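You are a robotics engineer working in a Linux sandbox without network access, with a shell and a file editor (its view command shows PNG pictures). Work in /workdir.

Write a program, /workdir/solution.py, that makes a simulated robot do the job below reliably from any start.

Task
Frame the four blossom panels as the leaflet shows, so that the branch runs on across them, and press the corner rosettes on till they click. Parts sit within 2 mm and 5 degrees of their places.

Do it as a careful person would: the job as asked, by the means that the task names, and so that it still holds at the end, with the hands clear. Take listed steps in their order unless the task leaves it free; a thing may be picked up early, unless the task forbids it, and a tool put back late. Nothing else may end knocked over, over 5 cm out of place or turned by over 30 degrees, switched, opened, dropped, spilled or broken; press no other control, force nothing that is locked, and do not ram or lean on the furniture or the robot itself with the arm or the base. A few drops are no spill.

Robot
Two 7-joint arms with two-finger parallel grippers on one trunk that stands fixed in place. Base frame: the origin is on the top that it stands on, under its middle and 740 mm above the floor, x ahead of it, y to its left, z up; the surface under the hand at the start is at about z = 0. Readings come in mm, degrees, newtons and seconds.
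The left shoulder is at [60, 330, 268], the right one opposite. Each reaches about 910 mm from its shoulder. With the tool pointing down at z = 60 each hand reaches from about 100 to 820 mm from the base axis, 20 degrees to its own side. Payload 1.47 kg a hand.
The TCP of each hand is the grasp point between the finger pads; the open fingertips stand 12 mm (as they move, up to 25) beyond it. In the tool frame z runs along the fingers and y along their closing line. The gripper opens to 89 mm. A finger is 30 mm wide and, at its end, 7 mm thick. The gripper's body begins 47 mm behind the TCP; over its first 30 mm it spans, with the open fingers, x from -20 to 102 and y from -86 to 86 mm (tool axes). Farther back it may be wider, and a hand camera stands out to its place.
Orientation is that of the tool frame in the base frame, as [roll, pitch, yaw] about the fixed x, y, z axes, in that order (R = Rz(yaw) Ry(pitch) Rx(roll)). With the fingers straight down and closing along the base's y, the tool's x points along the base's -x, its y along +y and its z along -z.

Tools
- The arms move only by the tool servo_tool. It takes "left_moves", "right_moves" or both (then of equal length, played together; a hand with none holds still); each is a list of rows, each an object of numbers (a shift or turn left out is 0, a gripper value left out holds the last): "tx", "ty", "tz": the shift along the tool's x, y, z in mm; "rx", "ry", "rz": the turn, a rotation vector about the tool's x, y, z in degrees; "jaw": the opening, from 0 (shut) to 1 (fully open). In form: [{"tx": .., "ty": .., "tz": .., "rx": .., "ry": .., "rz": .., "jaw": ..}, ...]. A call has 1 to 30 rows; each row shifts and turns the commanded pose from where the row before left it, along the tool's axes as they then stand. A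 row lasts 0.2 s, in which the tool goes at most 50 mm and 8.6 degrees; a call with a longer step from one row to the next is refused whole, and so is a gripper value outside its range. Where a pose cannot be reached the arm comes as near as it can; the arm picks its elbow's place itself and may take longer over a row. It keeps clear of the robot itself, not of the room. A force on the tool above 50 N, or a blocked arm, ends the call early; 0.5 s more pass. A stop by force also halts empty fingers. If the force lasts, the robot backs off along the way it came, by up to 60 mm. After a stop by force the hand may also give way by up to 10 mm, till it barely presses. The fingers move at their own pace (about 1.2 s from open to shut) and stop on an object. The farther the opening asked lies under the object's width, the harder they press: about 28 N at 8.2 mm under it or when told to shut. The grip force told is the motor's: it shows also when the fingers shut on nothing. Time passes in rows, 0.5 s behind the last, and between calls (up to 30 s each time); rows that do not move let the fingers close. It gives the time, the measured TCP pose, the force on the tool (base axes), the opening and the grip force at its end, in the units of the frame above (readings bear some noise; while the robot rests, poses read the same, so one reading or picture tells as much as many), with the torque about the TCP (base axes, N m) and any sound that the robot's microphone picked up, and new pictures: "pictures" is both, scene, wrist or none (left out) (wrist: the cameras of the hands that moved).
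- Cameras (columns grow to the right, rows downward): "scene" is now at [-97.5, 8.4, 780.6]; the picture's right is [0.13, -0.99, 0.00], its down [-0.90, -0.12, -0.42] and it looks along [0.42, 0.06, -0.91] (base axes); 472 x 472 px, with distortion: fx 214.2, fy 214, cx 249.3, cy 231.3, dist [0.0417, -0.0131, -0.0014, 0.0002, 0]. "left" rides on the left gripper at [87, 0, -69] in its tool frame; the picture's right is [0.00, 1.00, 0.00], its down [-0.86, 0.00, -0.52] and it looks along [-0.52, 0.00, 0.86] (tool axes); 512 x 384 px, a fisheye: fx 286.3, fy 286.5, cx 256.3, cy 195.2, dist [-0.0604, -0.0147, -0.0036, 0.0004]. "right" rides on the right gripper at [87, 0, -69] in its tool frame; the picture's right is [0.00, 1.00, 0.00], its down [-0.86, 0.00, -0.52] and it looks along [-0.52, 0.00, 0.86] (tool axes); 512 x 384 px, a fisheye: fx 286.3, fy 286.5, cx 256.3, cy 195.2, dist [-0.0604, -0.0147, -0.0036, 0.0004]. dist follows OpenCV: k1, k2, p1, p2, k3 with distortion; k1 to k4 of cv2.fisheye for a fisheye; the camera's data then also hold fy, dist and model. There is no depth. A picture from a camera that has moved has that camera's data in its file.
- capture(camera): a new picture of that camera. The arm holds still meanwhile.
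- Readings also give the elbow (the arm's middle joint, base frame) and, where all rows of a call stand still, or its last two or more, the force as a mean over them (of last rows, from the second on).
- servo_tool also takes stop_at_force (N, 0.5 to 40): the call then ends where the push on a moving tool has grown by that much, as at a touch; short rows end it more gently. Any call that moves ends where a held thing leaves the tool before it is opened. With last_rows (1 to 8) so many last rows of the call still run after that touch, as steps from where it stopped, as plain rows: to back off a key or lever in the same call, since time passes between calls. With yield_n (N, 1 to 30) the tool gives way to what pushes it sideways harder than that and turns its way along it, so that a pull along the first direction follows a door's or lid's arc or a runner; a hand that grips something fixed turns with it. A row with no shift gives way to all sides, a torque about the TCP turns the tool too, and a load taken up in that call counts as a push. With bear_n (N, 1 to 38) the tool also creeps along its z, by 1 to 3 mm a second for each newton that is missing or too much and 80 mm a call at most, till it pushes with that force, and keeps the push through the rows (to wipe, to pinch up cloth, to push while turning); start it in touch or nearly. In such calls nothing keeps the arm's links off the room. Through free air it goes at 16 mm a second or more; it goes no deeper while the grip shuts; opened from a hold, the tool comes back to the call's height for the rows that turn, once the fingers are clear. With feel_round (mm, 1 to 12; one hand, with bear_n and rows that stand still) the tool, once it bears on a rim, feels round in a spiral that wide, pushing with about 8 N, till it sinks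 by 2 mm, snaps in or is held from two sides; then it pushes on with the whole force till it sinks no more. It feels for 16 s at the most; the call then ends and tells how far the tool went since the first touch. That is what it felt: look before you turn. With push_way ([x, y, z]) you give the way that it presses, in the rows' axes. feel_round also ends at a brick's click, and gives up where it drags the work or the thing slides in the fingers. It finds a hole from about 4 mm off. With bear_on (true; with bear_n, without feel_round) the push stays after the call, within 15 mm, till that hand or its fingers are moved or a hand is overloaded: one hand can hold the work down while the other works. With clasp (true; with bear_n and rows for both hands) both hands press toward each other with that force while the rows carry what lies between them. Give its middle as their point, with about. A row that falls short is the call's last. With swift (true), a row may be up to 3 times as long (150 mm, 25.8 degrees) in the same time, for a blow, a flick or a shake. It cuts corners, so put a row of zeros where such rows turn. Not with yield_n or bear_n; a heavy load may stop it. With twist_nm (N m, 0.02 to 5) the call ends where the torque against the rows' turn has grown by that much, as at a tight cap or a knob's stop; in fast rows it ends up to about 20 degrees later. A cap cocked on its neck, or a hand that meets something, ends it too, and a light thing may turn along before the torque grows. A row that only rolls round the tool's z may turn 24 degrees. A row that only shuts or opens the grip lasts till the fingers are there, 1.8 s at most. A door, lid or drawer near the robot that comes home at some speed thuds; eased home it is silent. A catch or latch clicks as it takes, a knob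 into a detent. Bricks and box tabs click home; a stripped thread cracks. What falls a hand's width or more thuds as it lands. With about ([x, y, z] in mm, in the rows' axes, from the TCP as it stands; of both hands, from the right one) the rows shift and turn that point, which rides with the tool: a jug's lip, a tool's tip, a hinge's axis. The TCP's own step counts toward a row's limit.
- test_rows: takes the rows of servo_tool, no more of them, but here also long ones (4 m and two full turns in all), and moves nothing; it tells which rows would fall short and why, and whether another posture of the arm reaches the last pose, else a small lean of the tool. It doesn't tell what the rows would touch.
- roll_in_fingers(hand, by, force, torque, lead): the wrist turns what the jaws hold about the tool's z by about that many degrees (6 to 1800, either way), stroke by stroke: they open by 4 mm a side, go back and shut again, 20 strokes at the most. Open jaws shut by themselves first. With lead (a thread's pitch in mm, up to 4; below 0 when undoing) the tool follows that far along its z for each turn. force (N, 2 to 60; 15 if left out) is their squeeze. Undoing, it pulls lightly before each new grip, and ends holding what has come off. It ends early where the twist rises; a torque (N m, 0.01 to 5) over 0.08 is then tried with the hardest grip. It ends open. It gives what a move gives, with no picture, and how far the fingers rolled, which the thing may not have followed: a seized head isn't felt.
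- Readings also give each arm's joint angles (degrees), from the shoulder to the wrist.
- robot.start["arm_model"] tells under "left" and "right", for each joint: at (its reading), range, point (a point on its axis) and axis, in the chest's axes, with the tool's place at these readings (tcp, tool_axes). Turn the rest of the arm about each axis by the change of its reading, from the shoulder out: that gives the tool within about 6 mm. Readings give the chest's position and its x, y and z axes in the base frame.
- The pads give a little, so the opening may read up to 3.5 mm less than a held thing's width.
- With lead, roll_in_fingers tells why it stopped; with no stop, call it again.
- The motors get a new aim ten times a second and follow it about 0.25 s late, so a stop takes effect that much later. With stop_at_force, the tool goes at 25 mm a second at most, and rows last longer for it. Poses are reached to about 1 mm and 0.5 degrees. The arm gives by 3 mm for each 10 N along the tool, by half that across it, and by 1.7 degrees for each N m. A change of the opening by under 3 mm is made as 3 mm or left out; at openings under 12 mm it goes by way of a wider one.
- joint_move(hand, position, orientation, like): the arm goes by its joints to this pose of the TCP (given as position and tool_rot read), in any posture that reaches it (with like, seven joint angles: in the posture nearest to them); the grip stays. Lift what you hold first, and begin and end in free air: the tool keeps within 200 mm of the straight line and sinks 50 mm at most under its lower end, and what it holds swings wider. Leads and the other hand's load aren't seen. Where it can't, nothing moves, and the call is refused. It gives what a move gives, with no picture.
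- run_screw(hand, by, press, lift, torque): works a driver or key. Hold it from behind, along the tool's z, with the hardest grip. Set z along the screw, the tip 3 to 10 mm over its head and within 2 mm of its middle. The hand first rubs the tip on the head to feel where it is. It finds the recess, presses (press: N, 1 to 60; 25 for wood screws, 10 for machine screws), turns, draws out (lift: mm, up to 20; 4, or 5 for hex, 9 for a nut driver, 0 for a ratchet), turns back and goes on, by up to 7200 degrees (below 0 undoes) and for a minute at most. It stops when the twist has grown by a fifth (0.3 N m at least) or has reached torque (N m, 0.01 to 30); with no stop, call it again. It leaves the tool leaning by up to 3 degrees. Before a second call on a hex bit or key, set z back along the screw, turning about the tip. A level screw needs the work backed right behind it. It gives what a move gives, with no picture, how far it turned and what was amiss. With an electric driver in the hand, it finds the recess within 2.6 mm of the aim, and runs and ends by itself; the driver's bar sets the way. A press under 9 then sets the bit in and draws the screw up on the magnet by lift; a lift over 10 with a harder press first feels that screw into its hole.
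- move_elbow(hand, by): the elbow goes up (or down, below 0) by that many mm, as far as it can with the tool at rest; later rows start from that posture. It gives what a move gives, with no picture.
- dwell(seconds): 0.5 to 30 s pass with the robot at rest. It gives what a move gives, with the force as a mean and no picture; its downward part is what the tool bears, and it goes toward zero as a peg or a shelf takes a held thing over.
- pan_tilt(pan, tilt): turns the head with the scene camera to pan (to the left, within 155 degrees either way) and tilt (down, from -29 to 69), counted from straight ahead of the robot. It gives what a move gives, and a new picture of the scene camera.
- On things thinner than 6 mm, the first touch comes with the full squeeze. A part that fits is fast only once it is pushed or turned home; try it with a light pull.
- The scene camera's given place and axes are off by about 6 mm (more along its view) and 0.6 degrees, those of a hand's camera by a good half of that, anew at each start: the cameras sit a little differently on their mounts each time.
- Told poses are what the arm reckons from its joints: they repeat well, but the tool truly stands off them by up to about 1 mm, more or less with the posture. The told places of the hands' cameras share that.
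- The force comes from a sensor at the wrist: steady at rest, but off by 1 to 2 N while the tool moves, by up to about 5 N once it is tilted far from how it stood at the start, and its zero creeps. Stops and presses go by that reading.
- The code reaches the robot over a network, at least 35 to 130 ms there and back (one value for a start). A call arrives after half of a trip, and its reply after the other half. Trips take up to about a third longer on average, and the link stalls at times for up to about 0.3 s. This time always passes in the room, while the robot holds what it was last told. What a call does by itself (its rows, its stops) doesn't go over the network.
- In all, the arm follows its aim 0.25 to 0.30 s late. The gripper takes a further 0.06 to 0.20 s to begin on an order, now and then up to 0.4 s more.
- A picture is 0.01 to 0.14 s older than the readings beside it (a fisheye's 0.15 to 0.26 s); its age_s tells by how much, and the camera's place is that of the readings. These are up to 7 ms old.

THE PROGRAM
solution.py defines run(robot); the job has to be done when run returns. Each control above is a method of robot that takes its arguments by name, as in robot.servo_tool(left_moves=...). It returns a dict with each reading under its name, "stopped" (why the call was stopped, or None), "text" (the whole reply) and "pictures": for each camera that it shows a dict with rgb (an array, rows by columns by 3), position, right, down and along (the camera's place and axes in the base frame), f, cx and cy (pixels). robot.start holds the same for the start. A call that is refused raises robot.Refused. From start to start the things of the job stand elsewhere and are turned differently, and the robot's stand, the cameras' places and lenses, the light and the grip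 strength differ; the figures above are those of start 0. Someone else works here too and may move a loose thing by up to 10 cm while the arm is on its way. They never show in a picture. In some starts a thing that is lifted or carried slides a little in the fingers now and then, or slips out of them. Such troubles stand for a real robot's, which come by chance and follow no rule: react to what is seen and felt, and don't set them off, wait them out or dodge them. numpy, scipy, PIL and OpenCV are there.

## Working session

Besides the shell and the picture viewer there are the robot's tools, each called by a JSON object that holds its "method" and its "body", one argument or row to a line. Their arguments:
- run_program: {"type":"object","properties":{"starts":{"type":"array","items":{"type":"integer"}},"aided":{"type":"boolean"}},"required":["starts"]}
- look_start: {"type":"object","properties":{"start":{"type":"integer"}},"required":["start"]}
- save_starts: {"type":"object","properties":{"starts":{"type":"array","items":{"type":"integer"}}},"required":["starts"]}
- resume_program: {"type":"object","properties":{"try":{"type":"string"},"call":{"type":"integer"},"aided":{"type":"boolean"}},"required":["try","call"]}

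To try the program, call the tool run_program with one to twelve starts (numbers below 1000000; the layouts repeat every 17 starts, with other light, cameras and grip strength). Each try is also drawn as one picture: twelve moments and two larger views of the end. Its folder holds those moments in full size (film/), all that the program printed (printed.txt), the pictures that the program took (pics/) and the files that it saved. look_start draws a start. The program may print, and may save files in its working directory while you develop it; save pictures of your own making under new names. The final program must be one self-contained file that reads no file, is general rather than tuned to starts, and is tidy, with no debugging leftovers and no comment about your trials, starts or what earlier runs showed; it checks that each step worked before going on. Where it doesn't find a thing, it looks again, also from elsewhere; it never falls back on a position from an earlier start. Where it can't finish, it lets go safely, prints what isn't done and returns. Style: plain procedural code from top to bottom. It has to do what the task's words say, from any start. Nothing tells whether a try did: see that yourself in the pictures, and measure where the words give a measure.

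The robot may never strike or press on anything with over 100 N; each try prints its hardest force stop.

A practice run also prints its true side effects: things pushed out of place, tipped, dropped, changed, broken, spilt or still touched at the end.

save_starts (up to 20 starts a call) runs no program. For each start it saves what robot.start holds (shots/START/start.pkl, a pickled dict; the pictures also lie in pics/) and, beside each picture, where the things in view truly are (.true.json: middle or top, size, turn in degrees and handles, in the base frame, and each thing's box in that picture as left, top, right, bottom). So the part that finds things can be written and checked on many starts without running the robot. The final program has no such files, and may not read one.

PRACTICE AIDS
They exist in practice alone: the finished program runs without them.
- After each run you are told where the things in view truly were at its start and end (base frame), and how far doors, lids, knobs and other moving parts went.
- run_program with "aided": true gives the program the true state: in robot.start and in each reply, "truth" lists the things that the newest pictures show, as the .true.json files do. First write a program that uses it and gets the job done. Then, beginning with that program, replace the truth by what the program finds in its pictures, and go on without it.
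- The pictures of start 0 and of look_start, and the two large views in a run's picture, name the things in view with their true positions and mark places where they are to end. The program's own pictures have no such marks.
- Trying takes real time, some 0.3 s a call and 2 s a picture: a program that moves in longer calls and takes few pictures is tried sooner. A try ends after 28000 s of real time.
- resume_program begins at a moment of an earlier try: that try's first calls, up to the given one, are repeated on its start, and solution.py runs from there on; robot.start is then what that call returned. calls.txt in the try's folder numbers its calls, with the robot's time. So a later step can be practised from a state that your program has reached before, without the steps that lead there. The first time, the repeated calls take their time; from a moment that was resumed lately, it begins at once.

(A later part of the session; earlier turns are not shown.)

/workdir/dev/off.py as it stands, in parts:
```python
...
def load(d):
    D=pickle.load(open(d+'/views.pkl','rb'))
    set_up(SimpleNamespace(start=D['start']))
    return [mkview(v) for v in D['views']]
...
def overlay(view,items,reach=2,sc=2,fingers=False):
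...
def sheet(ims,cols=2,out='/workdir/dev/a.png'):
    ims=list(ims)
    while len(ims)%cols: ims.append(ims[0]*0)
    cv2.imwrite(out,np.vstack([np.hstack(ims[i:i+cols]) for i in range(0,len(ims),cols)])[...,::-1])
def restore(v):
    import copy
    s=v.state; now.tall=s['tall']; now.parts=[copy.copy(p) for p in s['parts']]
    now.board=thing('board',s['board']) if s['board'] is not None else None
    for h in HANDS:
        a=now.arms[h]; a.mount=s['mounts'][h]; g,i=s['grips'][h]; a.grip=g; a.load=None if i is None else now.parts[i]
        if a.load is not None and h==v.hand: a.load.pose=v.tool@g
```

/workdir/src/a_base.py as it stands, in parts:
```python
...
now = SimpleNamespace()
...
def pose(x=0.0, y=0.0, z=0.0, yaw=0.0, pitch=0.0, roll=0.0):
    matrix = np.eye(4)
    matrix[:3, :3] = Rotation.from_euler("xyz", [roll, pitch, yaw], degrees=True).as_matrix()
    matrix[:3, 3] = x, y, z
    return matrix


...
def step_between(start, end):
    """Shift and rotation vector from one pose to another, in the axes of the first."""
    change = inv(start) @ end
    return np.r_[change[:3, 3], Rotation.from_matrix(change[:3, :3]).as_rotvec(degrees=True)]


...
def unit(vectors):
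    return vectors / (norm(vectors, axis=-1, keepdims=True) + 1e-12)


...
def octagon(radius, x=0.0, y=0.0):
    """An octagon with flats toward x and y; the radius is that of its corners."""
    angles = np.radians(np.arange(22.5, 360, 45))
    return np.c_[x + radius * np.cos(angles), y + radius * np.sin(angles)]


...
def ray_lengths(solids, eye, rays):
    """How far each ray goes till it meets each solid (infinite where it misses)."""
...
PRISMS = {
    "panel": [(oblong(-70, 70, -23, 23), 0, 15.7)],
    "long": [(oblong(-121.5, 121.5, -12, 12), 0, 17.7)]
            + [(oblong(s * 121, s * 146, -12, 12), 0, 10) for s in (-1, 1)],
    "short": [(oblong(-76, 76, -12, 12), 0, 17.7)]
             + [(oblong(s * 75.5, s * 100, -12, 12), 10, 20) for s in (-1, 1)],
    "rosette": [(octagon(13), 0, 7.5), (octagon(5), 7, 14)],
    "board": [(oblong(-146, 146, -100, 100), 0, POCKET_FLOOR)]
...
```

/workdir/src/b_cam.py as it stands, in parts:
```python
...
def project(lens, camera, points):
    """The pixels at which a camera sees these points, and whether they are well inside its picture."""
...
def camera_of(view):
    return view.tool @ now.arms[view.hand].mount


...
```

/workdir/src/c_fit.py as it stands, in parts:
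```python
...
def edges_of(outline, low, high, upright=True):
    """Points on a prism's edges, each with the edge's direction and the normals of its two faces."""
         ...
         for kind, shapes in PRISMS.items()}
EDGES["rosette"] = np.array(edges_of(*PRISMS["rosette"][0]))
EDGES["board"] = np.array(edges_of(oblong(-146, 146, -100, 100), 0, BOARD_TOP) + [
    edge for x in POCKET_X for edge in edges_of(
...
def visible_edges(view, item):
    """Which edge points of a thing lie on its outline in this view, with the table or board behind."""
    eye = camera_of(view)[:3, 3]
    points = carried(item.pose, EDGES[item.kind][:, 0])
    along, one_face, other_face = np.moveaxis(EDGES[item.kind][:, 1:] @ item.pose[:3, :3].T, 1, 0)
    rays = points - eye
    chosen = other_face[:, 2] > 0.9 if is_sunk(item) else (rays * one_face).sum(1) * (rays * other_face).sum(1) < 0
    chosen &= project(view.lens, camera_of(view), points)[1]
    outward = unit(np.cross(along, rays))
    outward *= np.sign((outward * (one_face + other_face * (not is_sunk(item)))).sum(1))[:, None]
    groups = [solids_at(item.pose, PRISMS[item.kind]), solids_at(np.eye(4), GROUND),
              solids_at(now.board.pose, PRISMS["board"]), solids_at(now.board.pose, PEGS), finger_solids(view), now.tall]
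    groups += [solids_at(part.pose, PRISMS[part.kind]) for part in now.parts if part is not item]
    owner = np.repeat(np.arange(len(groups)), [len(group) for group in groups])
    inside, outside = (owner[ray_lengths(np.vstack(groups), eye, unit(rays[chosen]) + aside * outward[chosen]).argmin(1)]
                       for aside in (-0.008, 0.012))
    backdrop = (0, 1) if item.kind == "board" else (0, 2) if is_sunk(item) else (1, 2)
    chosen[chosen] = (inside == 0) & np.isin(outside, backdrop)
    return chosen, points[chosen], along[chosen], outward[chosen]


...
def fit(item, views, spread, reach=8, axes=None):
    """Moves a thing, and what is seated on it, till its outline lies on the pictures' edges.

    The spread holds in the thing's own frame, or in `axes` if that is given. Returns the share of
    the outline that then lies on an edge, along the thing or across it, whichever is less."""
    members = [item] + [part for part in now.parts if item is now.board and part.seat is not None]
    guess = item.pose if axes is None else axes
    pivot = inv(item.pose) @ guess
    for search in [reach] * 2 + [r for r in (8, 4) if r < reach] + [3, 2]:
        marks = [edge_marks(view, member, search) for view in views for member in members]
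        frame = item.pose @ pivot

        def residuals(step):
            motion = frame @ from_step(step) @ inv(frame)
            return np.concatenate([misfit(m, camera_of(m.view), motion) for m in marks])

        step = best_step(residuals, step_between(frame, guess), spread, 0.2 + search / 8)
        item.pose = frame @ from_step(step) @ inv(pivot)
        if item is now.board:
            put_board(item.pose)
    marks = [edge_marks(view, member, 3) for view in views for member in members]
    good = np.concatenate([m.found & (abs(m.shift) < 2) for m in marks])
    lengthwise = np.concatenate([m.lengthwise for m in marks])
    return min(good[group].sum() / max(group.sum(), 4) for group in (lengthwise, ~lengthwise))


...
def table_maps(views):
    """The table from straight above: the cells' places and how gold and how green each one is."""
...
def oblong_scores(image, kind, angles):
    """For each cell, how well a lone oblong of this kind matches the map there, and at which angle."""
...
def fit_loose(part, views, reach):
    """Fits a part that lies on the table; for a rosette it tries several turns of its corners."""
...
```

```bash
cd /workdir && cat src/f_job.py; cat src/z_dev.py; cat build.sh
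```

```text
# ---------------------------------------------------------------- handling the parts

# How far a held part may have slid, in the tool's axes at the fingertips.
IN_FINGERS = np.array([6, 0.6, 3, 0.4, 5, 0.4])
# How far a part may be from its seat once it is let go.
NEAR_SEAT = {"panel": np.array([2, 2, 2, 2, 1, 1]), "long": np.array([2, 2, 0.3, 0.3, 0.3, 1])}
NEAR_SEAT["short"] = NEAR_SEAT["long"]
# How high above its seat a part first meets the pocket's rim or the pegs' tips.
ENTRY = {"panel": 3, "long": 28, "short": 18, "rosette": 8}
# Tries beside the measured place: along the tool's x and across it.
SEARCH = [(0, 0), (0, 0), (1, 0), (-1, 0), (0, 0.9), (0, -0.9), (0, 0), (2.2, 0), (-2.2, 0), (0, 0)]


def underside(part, frame):
    """The corners of a part's underside, if it were at this pose."""
    length, width = SIZE[part.kind]
    return carried(frame, [(x * length / 2, y * width / 2, 0) for x in (-1, 1) for y in (-1, 1)])


def lowest_fingertip(tool, gap):
    return carried(tool, [(x, 0, finger_length(gap)) for x in (-15, 15)])[:, 2].min()


def holds(hand):
    load = now.arms[hand].load
    return load is not None and abs(finger_gap(hand) - SIZE[load.kind][1]) < 4


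def see_held(hand, reach):
    """Measures how the part sits in the fingers. Returns the view."""
    arm, view = now.arms[hand], look(hand)
    part = arm.load
    if not holds(hand):
        raise Trouble(f"the {part.kind} has slipped out of the fingers")
    tips = view.tool @ pose(z=finger_length(view.gap) - 4)
    spread = IN_FINGERS * ([0.5, 1, 0.4, 1, 0.3, 1] if part.kind == "rosette" else 1)
    for search in (reach, 30):
        part.pose = view.tool @ arm.grip
        if fit(part, [view], spread, search, tips) > 0.5:
            arm.grip = inv(view.tool) @ part.pose
            return view
    part.pose = view.tool @ arm.grip
    raise Trouble(f"the {part.kind} does not sit in the fingers as it should")


def see_board(view, reach):
    level = pose(*now.board.pose[:2, 3], yaw=yaw_of(now.board.pose))
    put_board(level)
    if fit(now.board, [view], BOARD_NEARBY, reach) < 0.4:
        put_board(level)
        raise Trouble("the board is not where it was")


def take(part, plan):
    """Picks a part up. Returns False, with nothing touched, if it lies otherwise than planned for."""
    hand, arm = plan.hand, now.arms[plan.hand]
    planned, name = part.pose, part.name
    set_gap(hand, plan.gap)
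    if not travel(hand, raised(part.pose, HOVER) @ plan.grasp):
        raise Trouble(f"no way to the {part.kind}")
    view = look(hand)
    if fit_loose(part, [view], 10) < 0.5 or part.kind == "panel" and name_panel(part, [view]) < 0.3:
        raise Trouble(f"the {part.kind} is not where it was")
    change = step_between(planned, part.pose)
    if part.name != name or norm(change[:2]) > 5 or abs(change[5]) > 6:
        return False
    arm.tried += [part.pose @ plan.grasp, plan.target @ plan.grasp]
    move(hand, raised(part.pose, HOVER - 15) @ plan.grasp)
    lower(hand, HOVER - 15, 6)
    if tool_pose(hand)[2, 3] > (part.pose @ plan.grasp)[2, 3] + 2.5:
        raise Trouble(f"the fingers met something above the {part.kind}")
    set_gap(hand, 0)
    slid = step_between(part.pose @ plan.grasp, tool_pose(hand))
    arm.load, arm.grip = part, inv(plan.grasp @ from_step(slid * [1, 0, 1, 0, 1, 0]))
    if not holds(hand):
        raise Trouble(f"the fingers missed the {part.kind}")
    rise_to(hand, arm.aim[2, 3] + HOVER)
    see_held(hand, 10)
    return True


def let_go(hand, extra):
    """Opens the fingers by a little and draws them straight up."""
    arm = now.arms[hand]
    arm.load.pose = tool_pose(hand) @ arm.grip
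    set_gap(hand, SIZE[arm.load.kind][1] + extra)
    arm.load = None
    rise_to(hand, arm.aim[2, 3] + HOVER + 10)


def set_down(hand, spot):
    """Lays the held part on the table."""
    arm, part = now.arms[hand], now.arms[hand].load
    if not travel(hand, hover_over(spot) @ inv(arm.grip)):
        raise Trouble(f"no way to lay the {part.kind} down")
    move(hand, raised(spot, 25) @ inv(arm.grip), 15)
    lower(hand, 29, 4)
    let_go(hand, 12)
    part.pose = pose(*part.pose[:2, 3], yaw=yaw_of(part.pose))


def line_up(hand, goal):
    """Brings the held part to a pose as exactly as the joints allow."""
    arm = now.arms[hand]
    tool = goal @ inv(arm.grip)
    move(hand, tool, 10)
    for _ in range(4):
        miss = underside(arm.load, tool_pose(hand) @ arm.grip) - underside(arm.load, goal)
        if abs(miss[:, :2]).max() < 0.55:
            break
        move(hand, arm.aim @ from_step(0.6 * step_between(tool_pose(hand), tool)))


def off_seat(part, seat):
    """How far a part's corners are from their places: the most sideways, and the most upward."""
    miss = underside(part, inv(now.board.pose @ seat) @ part.pose) - underside(part, np.eye(4))
    return abs(miss[:, :2]).max(), miss[:, 2].max()


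def slide_onto_pegs(hand, seat):
    """Lowers a moulding till the fingers are just above the panels.

    On the way it is drawn outward against the pegs, so that the corner laps do not catch."""
    arm = now.arms[hand]
    if lower(hand, ENTRY[arm.load.kind] + 3 - 12.5, 8):
        return
    outward = now.board.pose[:3, :2] @ unit(seat[:2, 3])
    move(hand, pose(*1.3 * outward) @ arm.aim)
    lower(hand, lowest_fingertip(tool_pose(hand), finger_gap(hand)) - 28, 8)


def insert(hand, seat):
    """Brings the held part over its seat and lets it in, trying again where it catches."""
    arm, part = now.arms[hand], now.arms[hand].load
    if not travel(hand, hover_over(now.board.pose @ seat) @ inv(arm.grip)):
        raise Trouble(f"no way to the {part.kind}'s seat")
    see_board(see_held(hand, 10), 12)
    above = raised(seat, ENTRY[part.kind] + 3)
    move(hand, now.board.pose @ raised(above, 2) @ inv(arm.grip), 12)
    for along, across in SEARCH:
        see_board(see_held(hand, 6), 6)
        aside = unit(arm.aim[:3, :2].T * [1, 1, 0]).T @ (along, across)
        line_up(hand, pose(*aside) @ now.board.pose @ above)
        if part.kind in ("long", "short"):
            slide_onto_pegs(hand, seat)
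        else:
            lower(hand, ENTRY[part.kind] + 3 + (2.5 if part.kind == "panel" else -1), 7)
        see_board(see_held(hand, 6), 6)
        sideways, upward = off_seat(part, seat)
        if sideways < 2.5 and upward < {"panel": 2, "long": 14, "short": 8, "rosette": 5.5}[part.kind]:
            let_go(hand, 7)
            return
        rise_to(hand, (now.board.pose @ raised(above, 2) @ inv(arm.grip))[2, 3])
    raise Trouble(f"the {part.kind} will not go in")


def press(point, force):
    """Presses on a point of the board with shut fingers. Returns the height reached and what was heard."""
    tips = (now.board.pose @ pose(*point))[:3, 3]
    options = []
    for hand, lean in product(HANDS, (0, 10, -10, 20, -20)):
        for yaw in (yaw_of(now.arms[hand].aim), *range(0, 360, 30)):
            tool = pose(*tips, yaw=yaw, pitch=-lean) @ FINGERS_DOWN @ pose(z=-finger_length(0))
            cost = strain(hand, tool) + abs(lean) / 3 + norm(step_between(now.arms[hand].aim, tool)) / 150
            if np.isfinite(cost) and clearance(hand, [tool], hand_balls(0)) > 4:
                options.append((cost, hand, tool))
    for _, hand, tool in sorted(options, key=lambda option: option[0]):
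        park(OTHER[hand])
        set_gap(hand, 0)
        if roam(hand, raised(tool, 25)) and in_reach(hand, [[tool]]):
            break
    else:
        raise Trouble("no way to press there")
    move(hand, raised(tool, 12))
    lower(hand, 26, force)
    height, heard = tool_pose(hand)[2, 3] + point[2] - tool[2, 3], now.read.get("heard") or ""
    rise_to(hand, tool[2, 3] + 40)
    return height, heard


def check_seat(hand, part, seat):
    """Looks whether a part that has been let go lies in its seat."""
    view = look(hand)
    part.pose = now.board.pose @ seat
    see_board(view, 8)
    part.seat, part.pose = seat, now.board.pose @ seat
    quality = fit(part, [view], NEAR_SEAT[part.kind], 8)
    part.seat = None
    sideways, upward = off_seat(part, seat)
    return quality > 0.4 and sideways < 2 and upward < 2.5


def fit_part(part, hand, seat):
    """Puts the held part into its seat and makes sure of it."""
    insert(hand, seat)
    if part.kind == "rosette":
        height, heard = press((*seat[:2, 3], ROSETTE_TOP), 33)
        if "snap" not in str(heard):
            raise Trouble("the rosette did not click")
    elif not check_seat(hand, part, seat):
        raise Trouble(f"the {part.kind} does not lie in its seat")
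    elif part.kind != "panel":
        spot = carried(inv(now.board.pose), (now.arms[hand].aim @ [0, 0, 25, 1])[:3])
        if press((*spot[:2], FRAME_TOP), 10)[0] > FRAME_TOP + 2:
            raise Trouble(f"the {part.kind} stands proud")
    part.seat, part.pose = seat, now.board.pose @ seat


def advance(kind):
    """Brings one part of this kind to its seat or, if no hand can do that, to a handier spot."""
    for hand in HANDS:
        straighten(hand)
    loose = [part for part in now.parts if part.kind == kind and part.seat is None and free_seats(part)]
    loose.sort(key=lambda part: min(norm(part.pose[:2, 3] - arm.aim[:2, 3]) for arm in now.arms.values()))
    for part in loose:
        plan = plan_for(part)
        if plan is None:
            continue
        if take(part, plan):
            if plan.seat is None:
                set_down(plan.hand, plan.target)
            else:
                fit_part(part, plan.hand, plan.seat)
        return
    raise Trouble(f"no {kind} found that a hand can take")


def free_hands():
    """Lays down what is held, on a free spot if there is a way to one, and lifts the hands clear."""
    for hand, arm in now.arms.items():
        if holds(hand):
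            rise_to(hand, (hover_over(arm.aim @ arm.grip) @ inv(arm.grip))[2, 3])
            spots = free_spots(arm.load)
            tools = spots @ inv(arm.grip)
            order = np.argsort(strain(hand, tools) + norm(tools[:, :3] - arm.aim[:3], axis=(1, 2)) / 200)
            for spot in spots[order[:40]]:
                if travel(hand, hover_over(spot) @ inv(arm.grip)):
                    set_down(hand, spot)
                    break
            else:
                lower(hand, HOVER + 5, 4)
                let_go(hand, 8)
        arm.load = None
        rise_to(hand, 100)


# ---------------------------------------------------------------- the job

def survey(shift):
    """Pictures of the whole table from above, taken all round each arm's foot."""
    views = []
    for hand in sorted(HANDS, key=lambda hand: now.arms[hand].parked):
        park(OTHER[hand])
        set_gap(hand, 89)
        out = OUTWARD[hand]
        for bearing in (-70, -35, 0, 35, 70):
            for radius in (400 + 3 * shift, 270):
                if roam(hand, from_polar(hand, [radius, out * (bearing + shift), SURVEY_HEIGHT, -out * 90, -28, 0])):
                    views.append(look(hand))
                    break
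    return views


def board_views():
    """Close pictures of the board with each camera, the wrist turned three ways."""
    views = []
    for hand in HANDS[::-1]:
        park(OTHER[hand])
        radius, bearing = to_polar(hand, now.board.pose)[:2]
        for turn in (-110, 0, 110):
            for nearer, height in ((0, 130), (60, 200), (120, 260)):
                tool = from_polar(hand, [np.clip(radius - nearer, 290, 620), bearing, height, turn, 0, 0])
                if roam(hand, tool):
                    views.append(look(hand))
                    break
    return views


def set_up(robot):
    now.robot, now.read = robot, robot.start
    now.leaflet, now.board, now.parts = None, None, []
    now.arms = {hand: set_up_arm(hand) for hand in HANDS}
    now.table, now.table_size = find_table(robot.start["pictures"]["scene"])
    now.tall = room_solids()


def run(robot):
    set_up(robot)
    for hand in HANDS:
        rise_to(hand, SURVEY_HEIGHT)
    views = survey(0)
    find_board(views)
    calibrate(views + board_views())
    find_parts(views)
    troubles = 0
    for kind, count in COUNT.items():
        while len(seated(kind)) < count:
            try:
                advance(kind)
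            except Trouble as trouble:
                print("Trouble:", trouble)
                troubles += 1
                if troubles > 3:
                    return
                free_hands()
                views = survey((0, 12, -12)[troubles % 3])
                find_board(views)
                find_parts(views)
    for hand in HANDS:
        park(hand)


# ======================= development logging (not part of the final program)
import pickle, time, traceback, copy
_V, _LOG = [], []
def _say(*a):
    _LOG.append('%5.0f v%d ' % (now.read['clock'], len(_V) - 1) + ' '.join(str(x) for x in a))
def _r(x, n=1): return np.round(np.asarray(x, float), n).tolist()
def _wrap(name, after):
    f = globals()[name]
    def g(*a, **k):
        out = f(*a, **k); after(out, *a, **k); return out
    globals()[name] = g
def _state():
    return dict(board=now.board and now.board.pose.copy(), parts=[copy.copy(p) for p in now.parts], tall=now.tall, mounts={h: a.mount for h, a in now.arms.items()},
                grips={h: (a.grip, a.load and [p is a.load for p in now.parts].index(True)) for h, a in now.arms.items()})
_wrap('look', lambda v, h: _V.append(dict(hand=h, lens=v.lens, tool=v.tool, gap=v.gap, state=_state(), clock=now.read['clock'], read={k: x for k, x in now.read.items() if k != 'pictures'})))
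_fit = fit
def fit(item, views, spread, reach=8, axes=None):
    p = item.pose; q = _fit(item, views, spread, reach, axes)
    if len(views) == 1: _say('   fit', item.name, 'q%.2f' % q, _r(step_between(p, item.pose)))
    return q
_wrap('calibrate', lambda o, v: _say('mounts', len(v), [_r(step_between(CAMERA_MOUNT, now.arms[h].mount), 2) for h in HANDS]))
_wrap('find_parts', lambda o, v: _say('parts', [(p.name, *_r(p.pose[:3, 3], 0), round(yaw_of(p.pose))) for p in now.parts if p.seat is None]))
_wrap('plan_for', lambda p, part: _say('PLAN', part.name, _r(part.pose[:2, 3], 0), p and ('relay' if p.seat is None else 'direct', _r(p.cost), p.hand, 'gap', p.gap, 'shift', _r(norm(p.grasp[:2, 3]), 0), 'pick', _r(to_polar(p.hand, part.pose @ p.grasp)[:5], 0), 'put', _r(to_polar(p.hand, p.target @ p.grasp)[:5], 0))))
_wrap('off_seat', lambda o, part, seat: _say('  off_seat', part.name, _r(o), _r(step_between(now.board.pose @ seat, part.pose))))
_wrap('line_up', lambda o, h, goal: _say('  line_up', _r(step_between(goal, tool_pose(h) @ now.arms[h].grip), 2)))
_wrap('lower', lambda o, h, by, force: _say('  lower', _r(by), o, now.read[h + '_position'], 'F', now.read[h + '_ft_force'], now.read.get('heard', '')))
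_wrap('press', lambda o, *a: _say('  press', o))
_wrap('fit_part', lambda o, part, *a: _say('DONE', part.name))
_wrap('name_panel', lambda o, p, v: len(v) == 1 and _say('   name', p.name, _r(o, 2)))
_wrap('servo', lambda o, h, rows, **k: (now.read['stopped'] and 'as was asked' not in now.read['stopped'] or now.read.get('heard')) and _say('  !!', h, now.read['stopped'], now.read.get('heard')))
_wrap('travel', lambda o, h, g: o or _say('  no travel', h, _r(to_polar(h, g), 0)))
_re = straighten
def straighten(h):
    q = joint_angles(h); _re(h)
    if abs(q[2]) > 20: _say('  elbow', h, *q.round().astype(int), '->', *joint_angles(h).round().astype(int), _r(step_between(now.arms[h].aim, tool_pose(h))), now.read['stopped'] or '')
_T = Trouble.__init__
def _ti(self, *a): _T(self, *a); _say('TROUBLE', *a)
Trouble.__init__ = _ti
_run = run
def run(robot):
    t = time.process_time()
    try: _run(robot)
    except Exception: _say(traceback.format_exc()); print(traceback.format_exc()[-700:])
    _say('END cpu %.0f' % (time.process_time() - t), {k: len(seated(k)) for k in COUNT}); print(_LOG[-1])
    open('log.txt', 'w').write('\n'.join(_LOG) + '\n')
    pickle.dump(dict(start=robot.start, views=_V), open('views.pkl', 'wb'))
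#!/bin/sh
cd /workdir
cat src/a_base.py src/b_cam.py src/c_fit.py src/d_arm.py src/e_plan.py src/f_job.py > solution.py
[ "$1" = final ] || cat src/z_dev.py >> solution.py
python3 -c "import ast;ast.parse(open('solution.py').read())"
```

```bash
cd /workdir && cat dev/off.py dev/v.py dev/sim.py dev/all.sh dev/truth.py; ls runs dev
```

```text
import sys,pickle,time,glob; sys.path.insert(0,'/workdir'); sys.path.insert(0,'/workdir/dev')
import solution as S
from solution import *
from truth import truth, short
np.set_printoptions(suppress=True,linewidth=200,precision=2)
def mkview(v):
    lens=v['lens']; tint=tint_of(lens['rgb']); h=v['hand']
    if now.arms[h].table_tint is None: now.arms[h].table_tint=table_tint(tint)
    return SimpleNamespace(**v,tint=tint,logs=np.log(lens['rgb'].astype(np.float32)+20))
def load(d):
    D=pickle.load(open(d+'/views.pkl','rb'))
    set_up(SimpleNamespace(start=D['start']))
    return [mkview(v) for v in D['views']]
def true_pose(t):
    n=short(t['name']); yaw=t['yaw']; c=np.array(t['centre'],float)
    if n in BLOSSOMS:
        yaw+=90; d={'blue':2.5,'red':-.5}.get(n,0); c[:2]+=d*np.array([np.cos(np.radians(yaw)),np.sin(np.radians(yaw))])
    return n,c,yaw+22.5*(n=='rosette')
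def errs(s,things):
    out=[]
    for p in things:
        c=[true_pose(t) for t in truth(s)]; c=[t for t in c if t[0]==p.name]
        n,c,yaw=min(c,key=lambda t:norm(t[1][:2]-p.pose[:2,3]))
        per={'rosette':45,'panel':360}.get(p.kind,180)
        out.append('%s %.1f/%.0f q%.2f'%(n[:4],norm(c[:2]-p.pose[:2,3]),(yaw_of(p.pose)-yaw+per/2)%per-per/2,getattr(p,'quality',0))+(' m%.2f,%.2f'%tuple(sorted(p.matches.values())[:-3:-1]) if hasattr(p,'matches') else ''))
    return ' | '.join(out)
def overlay(view,items,reach=2,sc=2,fingers=False):
    im=cv2.resize(np.clip(view.lens['rgb']*1.3,0,255).astype(np.uint8),None,fx=sc,fy=sc,interpolation=cv2.INTER_CUBIC)
    if fingers:
        x,y=np.meshgrid(np.arange(-1.5,1.5,.01),np.arange(-1,1,.01)); C=camera_of(view); r=np.dstack([x,y,0*x+1]).reshape(-1,3)@C[:3,:3].T
        hit=ray_lengths(finger_solids(view),C[:3,3],r).min(1)<1e9
        for u in project(view.lens,C,C[:3,3]+r[hit])[0]: cv2.circle(im,tuple(((u+.5)*sc-.5).round().astype(int)),0,(0,160,255),-1)
    for it in items:
        m=edge_marks(view,it,reach); u0=m.pixels-m.shift[:,None]*m.normal
        for u,f,s in zip(u0,m.found,m.shift):
            cv2.circle(im,tuple((((u+.5)*sc-.5)*8).round().astype(int)),10,(0,255,255) if f and abs(s)<1.3 else (255,0,255),-1,cv2.LINE_AA,3)
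    return im[::-1,::-1]
def sheet(ims,cols=2,out='/workdir/dev/a.png'):
    ims=list(ims)
    while len(ims)%cols: ims.append(ims[0]*0)
    cv2.imwrite(out,np.vstack([np.hstack(ims[i:i+cols]) for i in range(0,len(ims),cols)])[...,::-1])
def restore(v):
    import copy
    s=v.state; now.tall=s['tall']; now.parts=[copy.copy(p) for p in s['parts']]
    now.board=thing('board',s['board']) if s['board'] is not None else None
    for h in HANDS:
        a=now.arms[h]; a.mount=s['mounts'][h]; g,i=s['grips'][h]; a.grip=g; a.load=None if i is None else now.parts[i]
        if a.load is not None and h==v.hand: a.load.pose=v.tool@g
# usage: v.py run v1 v2 ... : overlays of the state *after* each view was processed (taken from next view) or before (-b)
from off import *
d=glob.glob('runs/%s*'%sys.argv[1])[0]; V=load(d); ims=[]
raw='-r' in sys.argv
for a in sys.argv[2:]:
    if a[0]=='-': continue
    v=V[int(a)]; restore(v)
    im=overlay(v,[] if raw or now.board is None else [now.board]+now.parts,sc=1.5 if len(sys.argv)>4 else 2).copy(); cv2.putText(im,a,(5,20),0,.7,(255,255,0),2); ims.append(im)
sheet(ims,cols=min(2,len(ims)))
"""kinematic stand-in for planner tests: no vision, no contact"""
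from off import *
import copy
def jit(s): return pickle.load(open(f'/workdir/shots/{s%17}/start.pkl','rb'))
class Fake:
    Refused=RuntimeError
    def __init__(s,st): s.start=st; s.q={h:np.array(st[h+'_joint angles'],float) for h in HANDS}; s.gap={h:89. for h in HANDS}; s.t=0; s.aim={}; s.bad=0
    def reply(s):
        r=dict(stopped=None,text='',clock=s.t,heard='snap'); r['chest position']=s.start['chest position']
        for h in HANDS:
            T=s.aim.get(h,now.arms[h].aim); r[h+'_position']=T[:3,3].copy(); r[h+'_tool_rot']=Rotation.from_matrix(T[:3,:3]).as_euler('xyz',degrees=True)
            r[h+'_joint angles']=s.q[h]; r[h+'_finger_gap']=s.gap[h]; r[h+'_ft_force']=[0,0,0]
        return r
    def servo_tool(s,**k):
        h=[h for h in HANDS if h+'_moves' in k][0]; T=s.aim.get(h,now.arms[h].aim)
        for r in k[h+'_moves']:
            T=T@from_step(np.array([r.get(n,0.) for n in ('tx','ty','tz','rx','ry','rz')])); s.t+=.2
            tr=joints_along(h,s.q[h],[T])
            if tr is None: s.bad+=1
            else: s.q[h]=tr[0]
            if 'jaw' in r: s.gap[h]=r['jaw']*89 if r['jaw']>0 or not s.closing else s.closing
        s.aim[h]=T; s.t+=.5
        return s.reply()
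    def test_rows(s,**k): return dict(text='ok')
    def joint_move(s,hand,position,orientation,like):
        s.q[hand]=np.array(like); return s.reply()
    def move_elbow(s,hand,by):
        T=s.aim.get(hand,now.arms[hand].aim); q=s.q[hand]
        for i in range(120):
            tool,pts,ax=arm_at(hand,q); J=np.c_[np.cross(ax,tool[:3,3]-pts)/300,ax]; n=np.linalg.svd(J.T)[2][-1]
            rise=np.cross(ax[:3],pts[3]-pts[:3])[:,2]@n[:3]
            if abs(rise)<3: break
            tr=joints_along(hand,q+n*np.clip(rise/4,-3,3),[T])
            if tr is None: break
            q=tr[0]
        s.q[hand]=q
        return s.reply()
def setup(s,rng=None):
    st=jit(s); R=Fake(st); R.closing=0; set_up(R)
    things=[]
    for t in truth(s):
        n,c,yaw=true_pose(t)
        kind='panel' if n in BLOSSOMS else n
        things.append(thing(kind,pose(c[0],c[1],0,yaw),n))
    now.board=[t for t in things if t.kind=='board'][0]
    if now.board.pose[:3,1]@now.table[:3,1]<0: now.board.pose=now.board.pose@pose(yaw=180)
    now.leaflet=leaflet_solid([t for t in things if t.kind=='leaflet'][0].pose); now.tall=np.vstack([now.tall,now.leaflet])
    now.parts=[t for t in things if t.kind in COUNT]
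    return R
LOG=[]
def patch():
    S.look=lambda h: SimpleNamespace(hand=h,tool=tool_pose(h),gap=finger_gap(h))
    S.fit=lambda *a,**k: 1.0
    S.fit_loose=lambda *a,**k: 1.0
    S.name_panel=lambda *a: 1.0
    S.find_board=S.find_parts=S.calibrate=lambda *a: None
    tk=S.take
    def take(part,plan):
        now.robot.closing=SIZE[part.kind][1]
        a,b=to_polar(plan.hand,part.pose@plan.grasp),to_polar(plan.hand,plan.target@plan.grasp)
        LOG.append((part.name,part.pose[:2,3].round(),plan.hand,plan.gap,a[:5].round(),b[:5].round(),'relay' if plan.target[2,3]<5 else ''))
        if len(LOG)>20: raise KeyError('loop')
        r=tk(part,plan); now.robot.closing=0; return r
    S.take=take
    pr=S.press; S.press=lambda p,f:(p[2],pr(p,f)[1])
    S.off_seat=lambda *a:(0,0)
if __name__=='__main__':
    patch()
    for s in map(int,sys.argv[1:]):
        R=setup(s); LOG.clear(); t=time.time(); msg=''
        try:
            for h in HANDS: rise_to(h,330)
            nv=len(survey(0)),len(board_views())
            for kind,count in COUNT.items():
                while len(seated(kind))<count: advance(kind)
        except (Trouble,KeyError) as e: msg='FAIL %r'%e
        print(s,nv,'cpu %.0f sim %.0f bad %d'%(time.time()-t,R.t,R.bad),msg)
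        for l in LOG[:8 if 'loop' in msg else 30] + (LOG[-2:] if 'loop' in msg else []):
            if l[-1] or abs(l[4][4])>5 or max(l[4][0],l[5][0])>640: print('    ',*l)
(python3 dev/sim.py 0 1 2 3 4 5 6 7 8 > /tmp/a.txt 2>&1 &  python3 dev/sim.py 9 10 11 12 13 14 15 16 > /tmp/b.txt 2>&1; wait); cat /tmp/a.txt /tmp/b.txt
import json,glob,re
def truth(s):
    out={}
    for f in ('scene','left','right'):
        t=json.load(open(f'/workdir/shots/{s%17}/pics/000_{f}.true.json'))
        for th in t['things']:
            out[(th['name'],tuple(th['centre']))]=th
    return list(out.values())
def short(n):
    return {'frame back board':'board','long gilt moulding':'long','short gilt moulding':'short','corner rosette':'rosette'}.get(n,n.split()[0])
if __name__=='__main__':
    for s in range(17):
        print(s,' '.join('%s(%d,%d,%d)'%(short(t['name'])[:5],t['centre'][0],t['centre'][1],t['yaw']) for t in truth(s)))
dev:
a.png
all.sh
b.png
cal.py
cam.py
col.py
lib0.py
m2.py
mont.py
obs.pkl
off.py
scene0.png
scene1.png
sim.py
survey.py
t.py
t1.py
t2.py
t3.py
truth.py
v.py

runs:
002_start1
003_start0
004_start0
005_start0
006_start0
007_start1
008_start0
009_start0
010_start0
011_start1
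011_start10
011_start4
012_start11
012_start14
012_start6
012_start7
013_start3
014_start3
015_start3
```

```bash
cd /workdir && cut -c1-200 runs/015*/log.txt | tail -40; cat dev/t3.py | head -60
```

```text
  539 v66    fit rosette q0.00 [0.3, 1.2, 1.6, -1.3, 0.0, -0.0]
  539 v66 TROUBLE the rosette does not sit in the fingers as it should
  548 v66   lower 29.0 True [575.8, -250.2, 28.1] F [-0.3, 0.9, 0.1] 
  554 v66   elbow right -24 23 35 115 -18 48 21 -> -24 23 35 115 -18 48 21 [-0.1, 0.4, 0.2, -0.1, 0.1, 0.1] 
  562 v66   elbow right -1 -8 41 109 32 87 -113 -> 43 -6 1 109 27 84 -109 [-0.1, -0.0, 0.1, -0.0, -0.1, -0.0] 
  570 v68   elbow right 7 -6 -32 109 24 83 -106 -> -18 -5 -8 109 27 84 -108 [-0.5, -0.3, 0.5, 0.0, 0.0, 0.2] 
  574 v69   elbow right -34 -6 -26 109 25 84 -107 -> -60 -5 -2 109 27 85 -109 [-0.4, -0.0, -0.1, 0.0, 0.0, 0.1] 
  579 v70   elbow right -74 -6 -21 109 25 83 -108 -> -86 -6 -10 109 26 84 -108 [-0.1, -0.0, 0.3, -0.1, -0.2, -0.1] 
  593 v71   elbow left 16 -6 26 109 29 86 -111 -> 42 -5 1 109 27 85 -109 [-0.4, -0.3, -0.3, 0.1, 0.2, 0.2] 
  604 v73   elbow left 7 -7 -31 110 24 83 -106 -> -25 -6 -2 109 27 84 -109 [-0.2, 0.3, -0.2, 0.1, 0.1, -0.0] 
  613 v75   elbow left -56 -7 -38 109 24 83 -106 -> -85 -5 -11 109 26 84 -108 [-0.1, -0.4, 0.3, -0.1, 0.1, 0.2] 
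  614 v76 TROUBLE the board is not to be seen
  614 v76 Traceback (most recent call last):
  File "solution.py", line 1355, in run
    advance(kind)
    ~~~~~~~^^^^^^
  File "solution.py", line 1275, in advance
    if take(part, plan):
       ~~~~^^^^^^^^^^^^
  File "solution.py", line 1134, in take
    see_held(hand, 10)
    ~~~~~~~~^^^^^^^^^^
  File "solution.py", line 1099, in see_held
    raise Trouble(f"the {part.kind} does not sit in the fingers as it should")
<run_path>.Trouble: the rosette does not sit in the fingers as it should

During handling of the above exception, another exception occurred:

Traceback (most recent call last):
  File "solution.py", line 1410, in run
    try: _run(robot)
         ~~~~^^^^^^^
  File "solution.py", line 1363, in run
    find_board(views)
    ~~~~~~~~~~^^^^^^^
  File "solution.py", line 515, in find_board
    raise Trouble("the board is not to be seen")
<run_path>.Trouble: the board is not to be seen

  614 v76 END cpu 17 {'panel': 4, 'long': 2, 'short': 2, 'rosette': 0}
from off import *
V=load(glob.glob('runs/015*')[0])
for R1,z1,R2,z2 in [(13,7.5,11.3,7.6)]+[(R1,8,R2,z2) for R1 in (13,13.4) for R2 in (10.5,11.5,12.3) for z2 in (10,11,12)]:
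    PRISMS['rosette'][:]=[(octagon(R1),0,z1),(octagon(R2),z1-.5,z2)]
    EDGES['rosette']=np.array([e for s in PRISMS['rosette'] for e in edges_of(*s)])
    out='%s '%((R1,z1,R2,z2),)
    for i in (64,65,66):
        v=V[i]; restore(v)
        p=min([p for p in now.parts if p.kind=='rosette'],key=lambda p:norm(p.pose[:3,3]-v.tool[:3,3])); p0=p.pose
        if i<66: fit_loose(p,[v],10)
        else: fit(p,[v],np.array([3,1,.3,.1,.1,.3]),8)
        m=edge_marks(v,p,4); out+='| rms %.2f mean %.2f %s '%(np.sqrt(np.mean(m.shift**2)),m.shift.mean(),(p.pose[:3,3] if i<66 else step_between(p0,p.pose)[:3]).round(1))
    print(out)
```

View /workdir/start0/pics/000_scene.png

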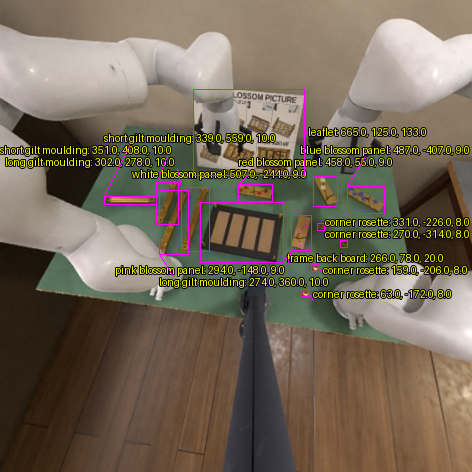

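```bash
cd /workdir && python3 - <<'E'
import re
s=open('src/a_base.py').read()
s=s.replace('''"rosette": [(octagon(13), 0, 7.5), (octagon(5), 7, 14)],''','''"rosette": [(octagon(13.4), 0, 8), (octagon(11.3), 7.5, 11), (octagon(5), 10, 14.5)],''')
open('src/a_base.py','w').write(s)
s=open('src/c_fit.py').read()
s=s.replace('''EDGES["rosette"] = np.array(edges_of(*PRISMS["rosette"][0]))\n''','''EDGES["rosette"] = np.array([edge for shape in PRISMS["rosette"][:2] for edge in edges_of(*shape)])\n''')
open('src/c_fit.py','w').write(s)
E
./build.sh final; cat > dev/t4.py <<'E'
from off import *
V=load(glob.glob('runs/015*')[0]); ims=[]
for i in (64,65,66):
    v=V[i]; restore(v)
    p=min([p for p in now.parts if p.kind=='rosette'],key=lambda p:norm(p.pose[:3,3]-v.tool[:3,3])); p0=p.pose
    if i<66: q=fit_loose(p,[v],10)
    else: q=fit(p,[v],np.array([3,1,.3,.1,.1,.3]),8)
    print(q,step_between(p0,p.pose), v.gap)
    u=project(v.lens,camera_of(v),p.pose[:3,3]+[0,0,5])[0]
    for items in ([],[p]):
        im=overlay(v,items,sc=6)[::-1,::-1]; x,y=(u*6).astype(int)
        ims.append(im[y-220:y+220,x-240:x+240][::-1,::-1].copy())
sheet([ims[i] for i in (0,2,4,1,3,5)],3)
E
python3 dev/t4.py
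```

```text
0.7647058823529411 [ -1.18  -1.44   0.07  -0.01  -0.01 -11.39] 38.8
0.7647058823529411 [-0.11  0.45  0.07  0.   -0.    0.84] 38.8
0.0 [ 0.4  -0.1   0.2  -0.01  0.   -0.  ] 24.8
```

View /workdir/dev/a.png

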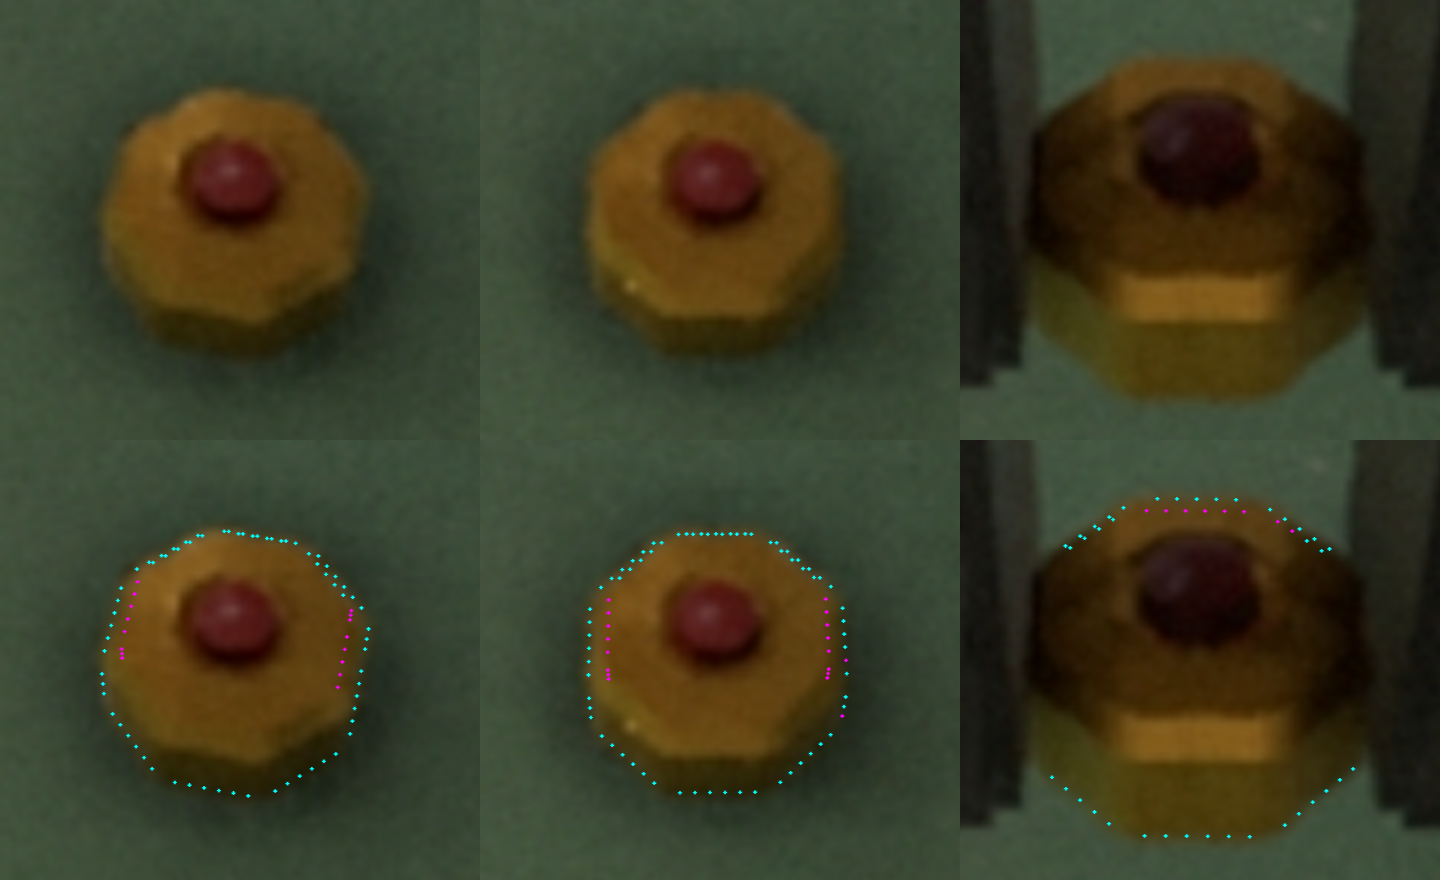

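```bash
cd /workdir && python3 - <<'E'
s=open('src/c_fit.py').read()
s=s.replace('''    inside, outside = (owner[ray_lengths(np.vstack(groups), eye, unit(rays[chosen]) + aside * outward[chosen]).argmin(1)]
                       for aside in (-0.008, 0.012))
''','''    inside, *outside = (owner[ray_lengths(np.vstack(groups), eye, unit(rays[chosen]) + aside * outward[chosen]).argmin(1)]
                        for aside in (-0.008, 0.002, 0.012))
''')
s=s.replace("np.isin(outside, backdrop)\n","np.isin(outside, backdrop).all(0)\n")
s=s.replace('''    return min(good[group].sum() / max(group.sum(), 4) for group in (lengthwise, ~lengthwise))''','''    groups = [good] if item.kind == "rosette" else [good[lengthwise], good[~lengthwise]]
    return min(group.sum() / max(len(group), 4) for group in groups)''')
open('src/c_fit.py','w').write(s)
E
./build.sh final; python3 dev/t4.py; cat > dev/t5.py <<'E'
from off import *
V=load(glob.glob('runs/015*')[0]); ims=[]
restore(V[76])
vs=V[67:77]
now.leaflet=now.tall[-1:]
cells,gold,green=table_maps(vs)
sc,an=oblong_scores(1-green,'board',range(0,180,2)); print(sc.max())
im=np.dstack([gold,green,np.clip(sc,0,1)])*255
cv2.imwrite('dev/a.png',cv2.resize(im[::-1,:,::-1].astype(np.uint8),None,fx=2,fy=2))
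E
python3 dev/t5.py
```

```text
1.0 [ -1.12  -1.46  -0.02  -0.01  -0.01 -10.66] 38.8
1.0 [-0.1   0.45 -0.1  -0.01  0.   -0.63] 38.8
1.0 [ 0.38 -0.06  0.14 -0.    0.    0.  ] 24.8
0.5337046980857849
```

View /workdir/dev/a.png

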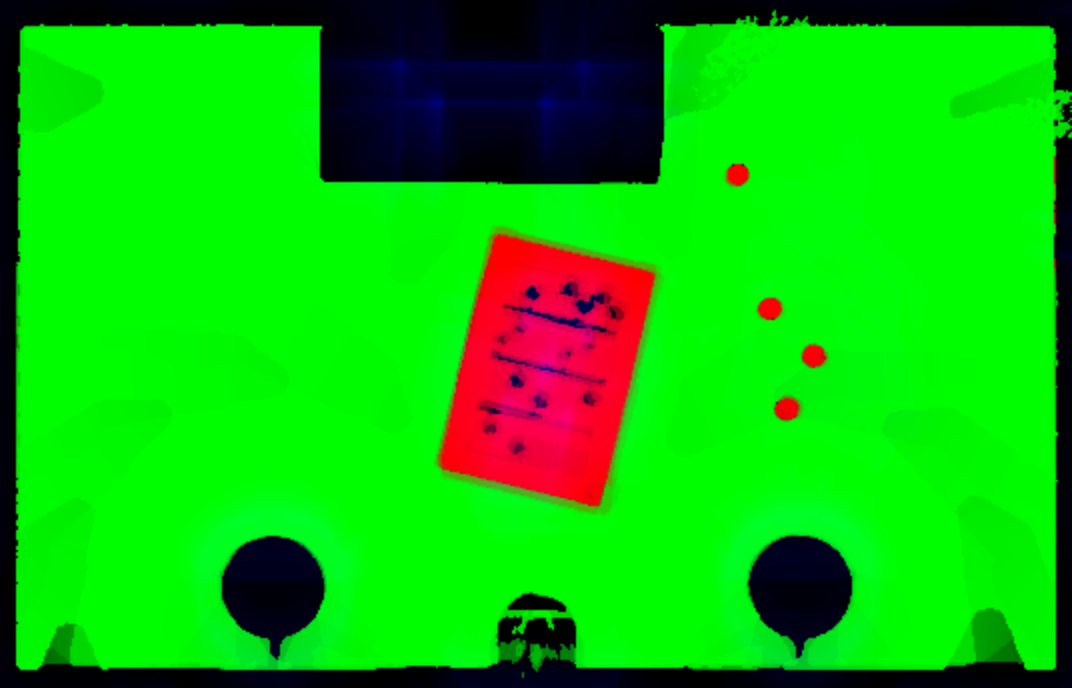

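```bash
cd /workdir && ./build.sh final; sh dev/all.sh
```

```text
0 (10, 6) cpu 10 sim 449 bad 0 
     rosette [ 270. -314.] left 39 [677. -72.  27. -10.   0.] [484. -54.  59. -17.   0.] 
     rosette [  63. -172.] right 39 [ 158.   89.   30. -121.  -15.] [560.  77.  62. -13. -15.] 
1 (10, 5) cpu 3 sim 476 bad 0 
     white [ 441. -141.] right 61 [411.  28.  30. -35.   0.] [641.  63.  39. 117.   0.] 
     rosette [ 219. -339.] left 39 [688. -77.  27.  14.   0.] [476. -41.  59.  19.   0.] 
     rosette [124.  34.] left 39 [303. -78.  30.  29.  12.] [361.  -7.  62. -15.  12.] 
     rosette [ 358. -278.] right 39 [303.  10.  27.  12.   0.] [641.  73.  59.  -6.  -0.] 
2 (10, 6) cpu 8 sim 451 bad 0 
     rosette [ 139. -256.] right 39 [ 109.   44.   31. -122.  -30.] [606.  44.  63.   5. -30.] 
     rosette [ 360. -281.] right 39 [304.   9.  27.  16.   0.] [682.  58.  59.  -9.   0.] 
3 (10, 6) cpu 2 sim 456 bad 0 
     red [ 425. -218.] left 61 [648. -58.  30.  55.   0.] [452. -47.  39. -57.   0.] 
4 (10, 6) cpu 7 sim 491 bad 0 
     blue [  91. -541.] right 61 [214. -82.  32. -41.  12.] [423.  41.  41.  48.  12.] 
     pink [ 169. -242.] right 61 [ 155.   46.   33. -132.  -15.] [322.  53.  42.  36. -15.] 
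     rosette [ 135. -412.] right 39 [ 114.  -45.   31. -118.  -42.] [429. -52.  31.  37. -42.] relay
5 (10, 5) cpu 7 sim 468 bad 0 
     white [ 615. -208.] right 61 [550.  13.  30.  -7.   0.] [656.  53.  39.  42.   0.] 
     short [397. 469.] left 39 [377.  22.  39. -22.  12.] [231. -42.  51. -43.  12.] 
     rosette [ 203. -300.] left 39 [646. -77.  30. -34. -15.] [491. -25.  62.   7. -15.] 
     rosette [ 229. -186.] left 39 [543. -72.  30.  49.  12.] [173. -18.  62.   1.  12.] 
6 (10, 5) cpu 7 sim 489 bad 0 
     short [304. 576.] left 39 [357.  44.  39. -39.  12.] [222. -25.  51. -67.  12.] 
     rosette [ 281. -276.] left 39 [645. -70.  27. 153.   0.] [205.   2.  59.  19.   0.] 
7 (10, 6) cpu 3 sim 480 bad 0 
     blue [ 189. -491.] right 61 [207. -51.  32. -53.  12.] [313.  34.  41.  29.  12.] 
     pink [ 253. -321.] left 61 [681. -72.  30. -98.   0.] [442. -69.  39. -48.   0.] 
     white [ 668. -325.] right 61 [572.   1.  32. 169.  12.] [311.  69.  41.  -6.  12.] 
     short [274. 385.] left 39 [232.  16.  39.  30.  12.] [398. -83.  51. -34.  12.] 
8 (10, 6) cpu 3 sim 514 bad 0 
     blue [ 299. -266.] left 61 [ 645.  -67.   30. -101.    0.] [536. -61.  39.  63.   0.] 
     pink [109. -14.] right 61 [373.  79.  32. -11.  12.] [344.  70.  32.  19.  12.] relay
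     rosette [ 233. -416.] right 39 [194. -26.  30. -14.  12.] [403.  23.  62.   2.  12.] 
9 (9, 5) cpu 1 sim 120 bad 0 FAIL Trouble("no way to the panel's seat")
     red [509.  30.] right 61 [563.  40.  30. -45.   0.] [643.  63.  39. 118.   0.] 
     pink [266. -17.] right 61 [378.  54.  30. 100.   0.] [683.  68.  39. -67.   0.] 
10 (7, 6) cpu 10 sim 441 bad 0 
     white [ 203. -307.] right 61 [ 155.   10.   33. -162.  -15.] [701.  48.  42.  82. -15.] 
     blue [239. 324.] right 61 [660.  75.  30.  -3.   0.] [516.  50.  39.  80.   0.] 
     short [726. 483.] left 39 [690.  13.  36. -40.   0.] [509. -12.  48. -38.   0.] 
     rosette [195. 193.] left 39 [193. -45.  30. -18.  12.] [437.  -5.  62.  22.  12.] 
11 (10, 6) cpu 8 sim 529 bad 0 
     pink [ 100. -189.] left 61 [518. -84.  32.  99.  12.] [ 417.  -53.   41. -130.   12.] 
     blue [ 197. -328.] left 61 [672. -78.  32. 102.  12.] [528. -60.  41.  57.  12.] 
     short [139. 351.] left 39 [ 102.   38.   40. -131.  -42.] [404.   5.  40.  55. -42.] relay
     rosette [ 530. -289.] right 39 [472.   5.  30. -68.  12.] [385.  24.  62.  -5.  12.] 
12 (10, 5) cpu 3 sim 442 bad 0 
     blue [ 282. -417.] right 61 [228. -24.  32.  42.  12.] [392.  70.  41.  52.  12.] 
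     rosette [ 287. -289.] left 39 [659. -70.  27. -16.   0.] [286. -17.  59. -18.   0.] 
13 (10, 6) cpu 2 sim 470 bad 0 
     rosette [ 244. -365.] left 39 [719. -75.  27.   9.   0.] [445. -20.  59. -59.   0.] 
14 (7, 6) cpu 14 sim 404 bad 0 FAIL Trouble('no rosette found that a hand can take')
     short [700. 376.] left 39 [645.   3.  36. -60.   0.] [417. -30.  48.  56.   0.] 
     short [761. 499.] left 39 [721.  13.  36. -86.   0.] [248.   8.  48.  18.   0.] 
15 (10, 6) cpu 2 sim 448 bad 0 
     rosette [129. -18.] right 39 [320.  77.  30. -49.  12.] [276.  42.  62. -14.  12.] 
16 (10, 6) cpu 3 sim 491 bad 0 
     blue [ 249. -410.] right 61 [197. -20.  32. -56.  12.] [439.  46.  41.  32.  12.] 
     white [ 482. -297.] left 61 [744. -58.  33.  62. -15.] [298. -64.  42. -38. -15.] 
     red [ 616. -153.] left 61 [684. -44.  34.  33. -30.] [619. -52.  34. -38. -30.] relay
```

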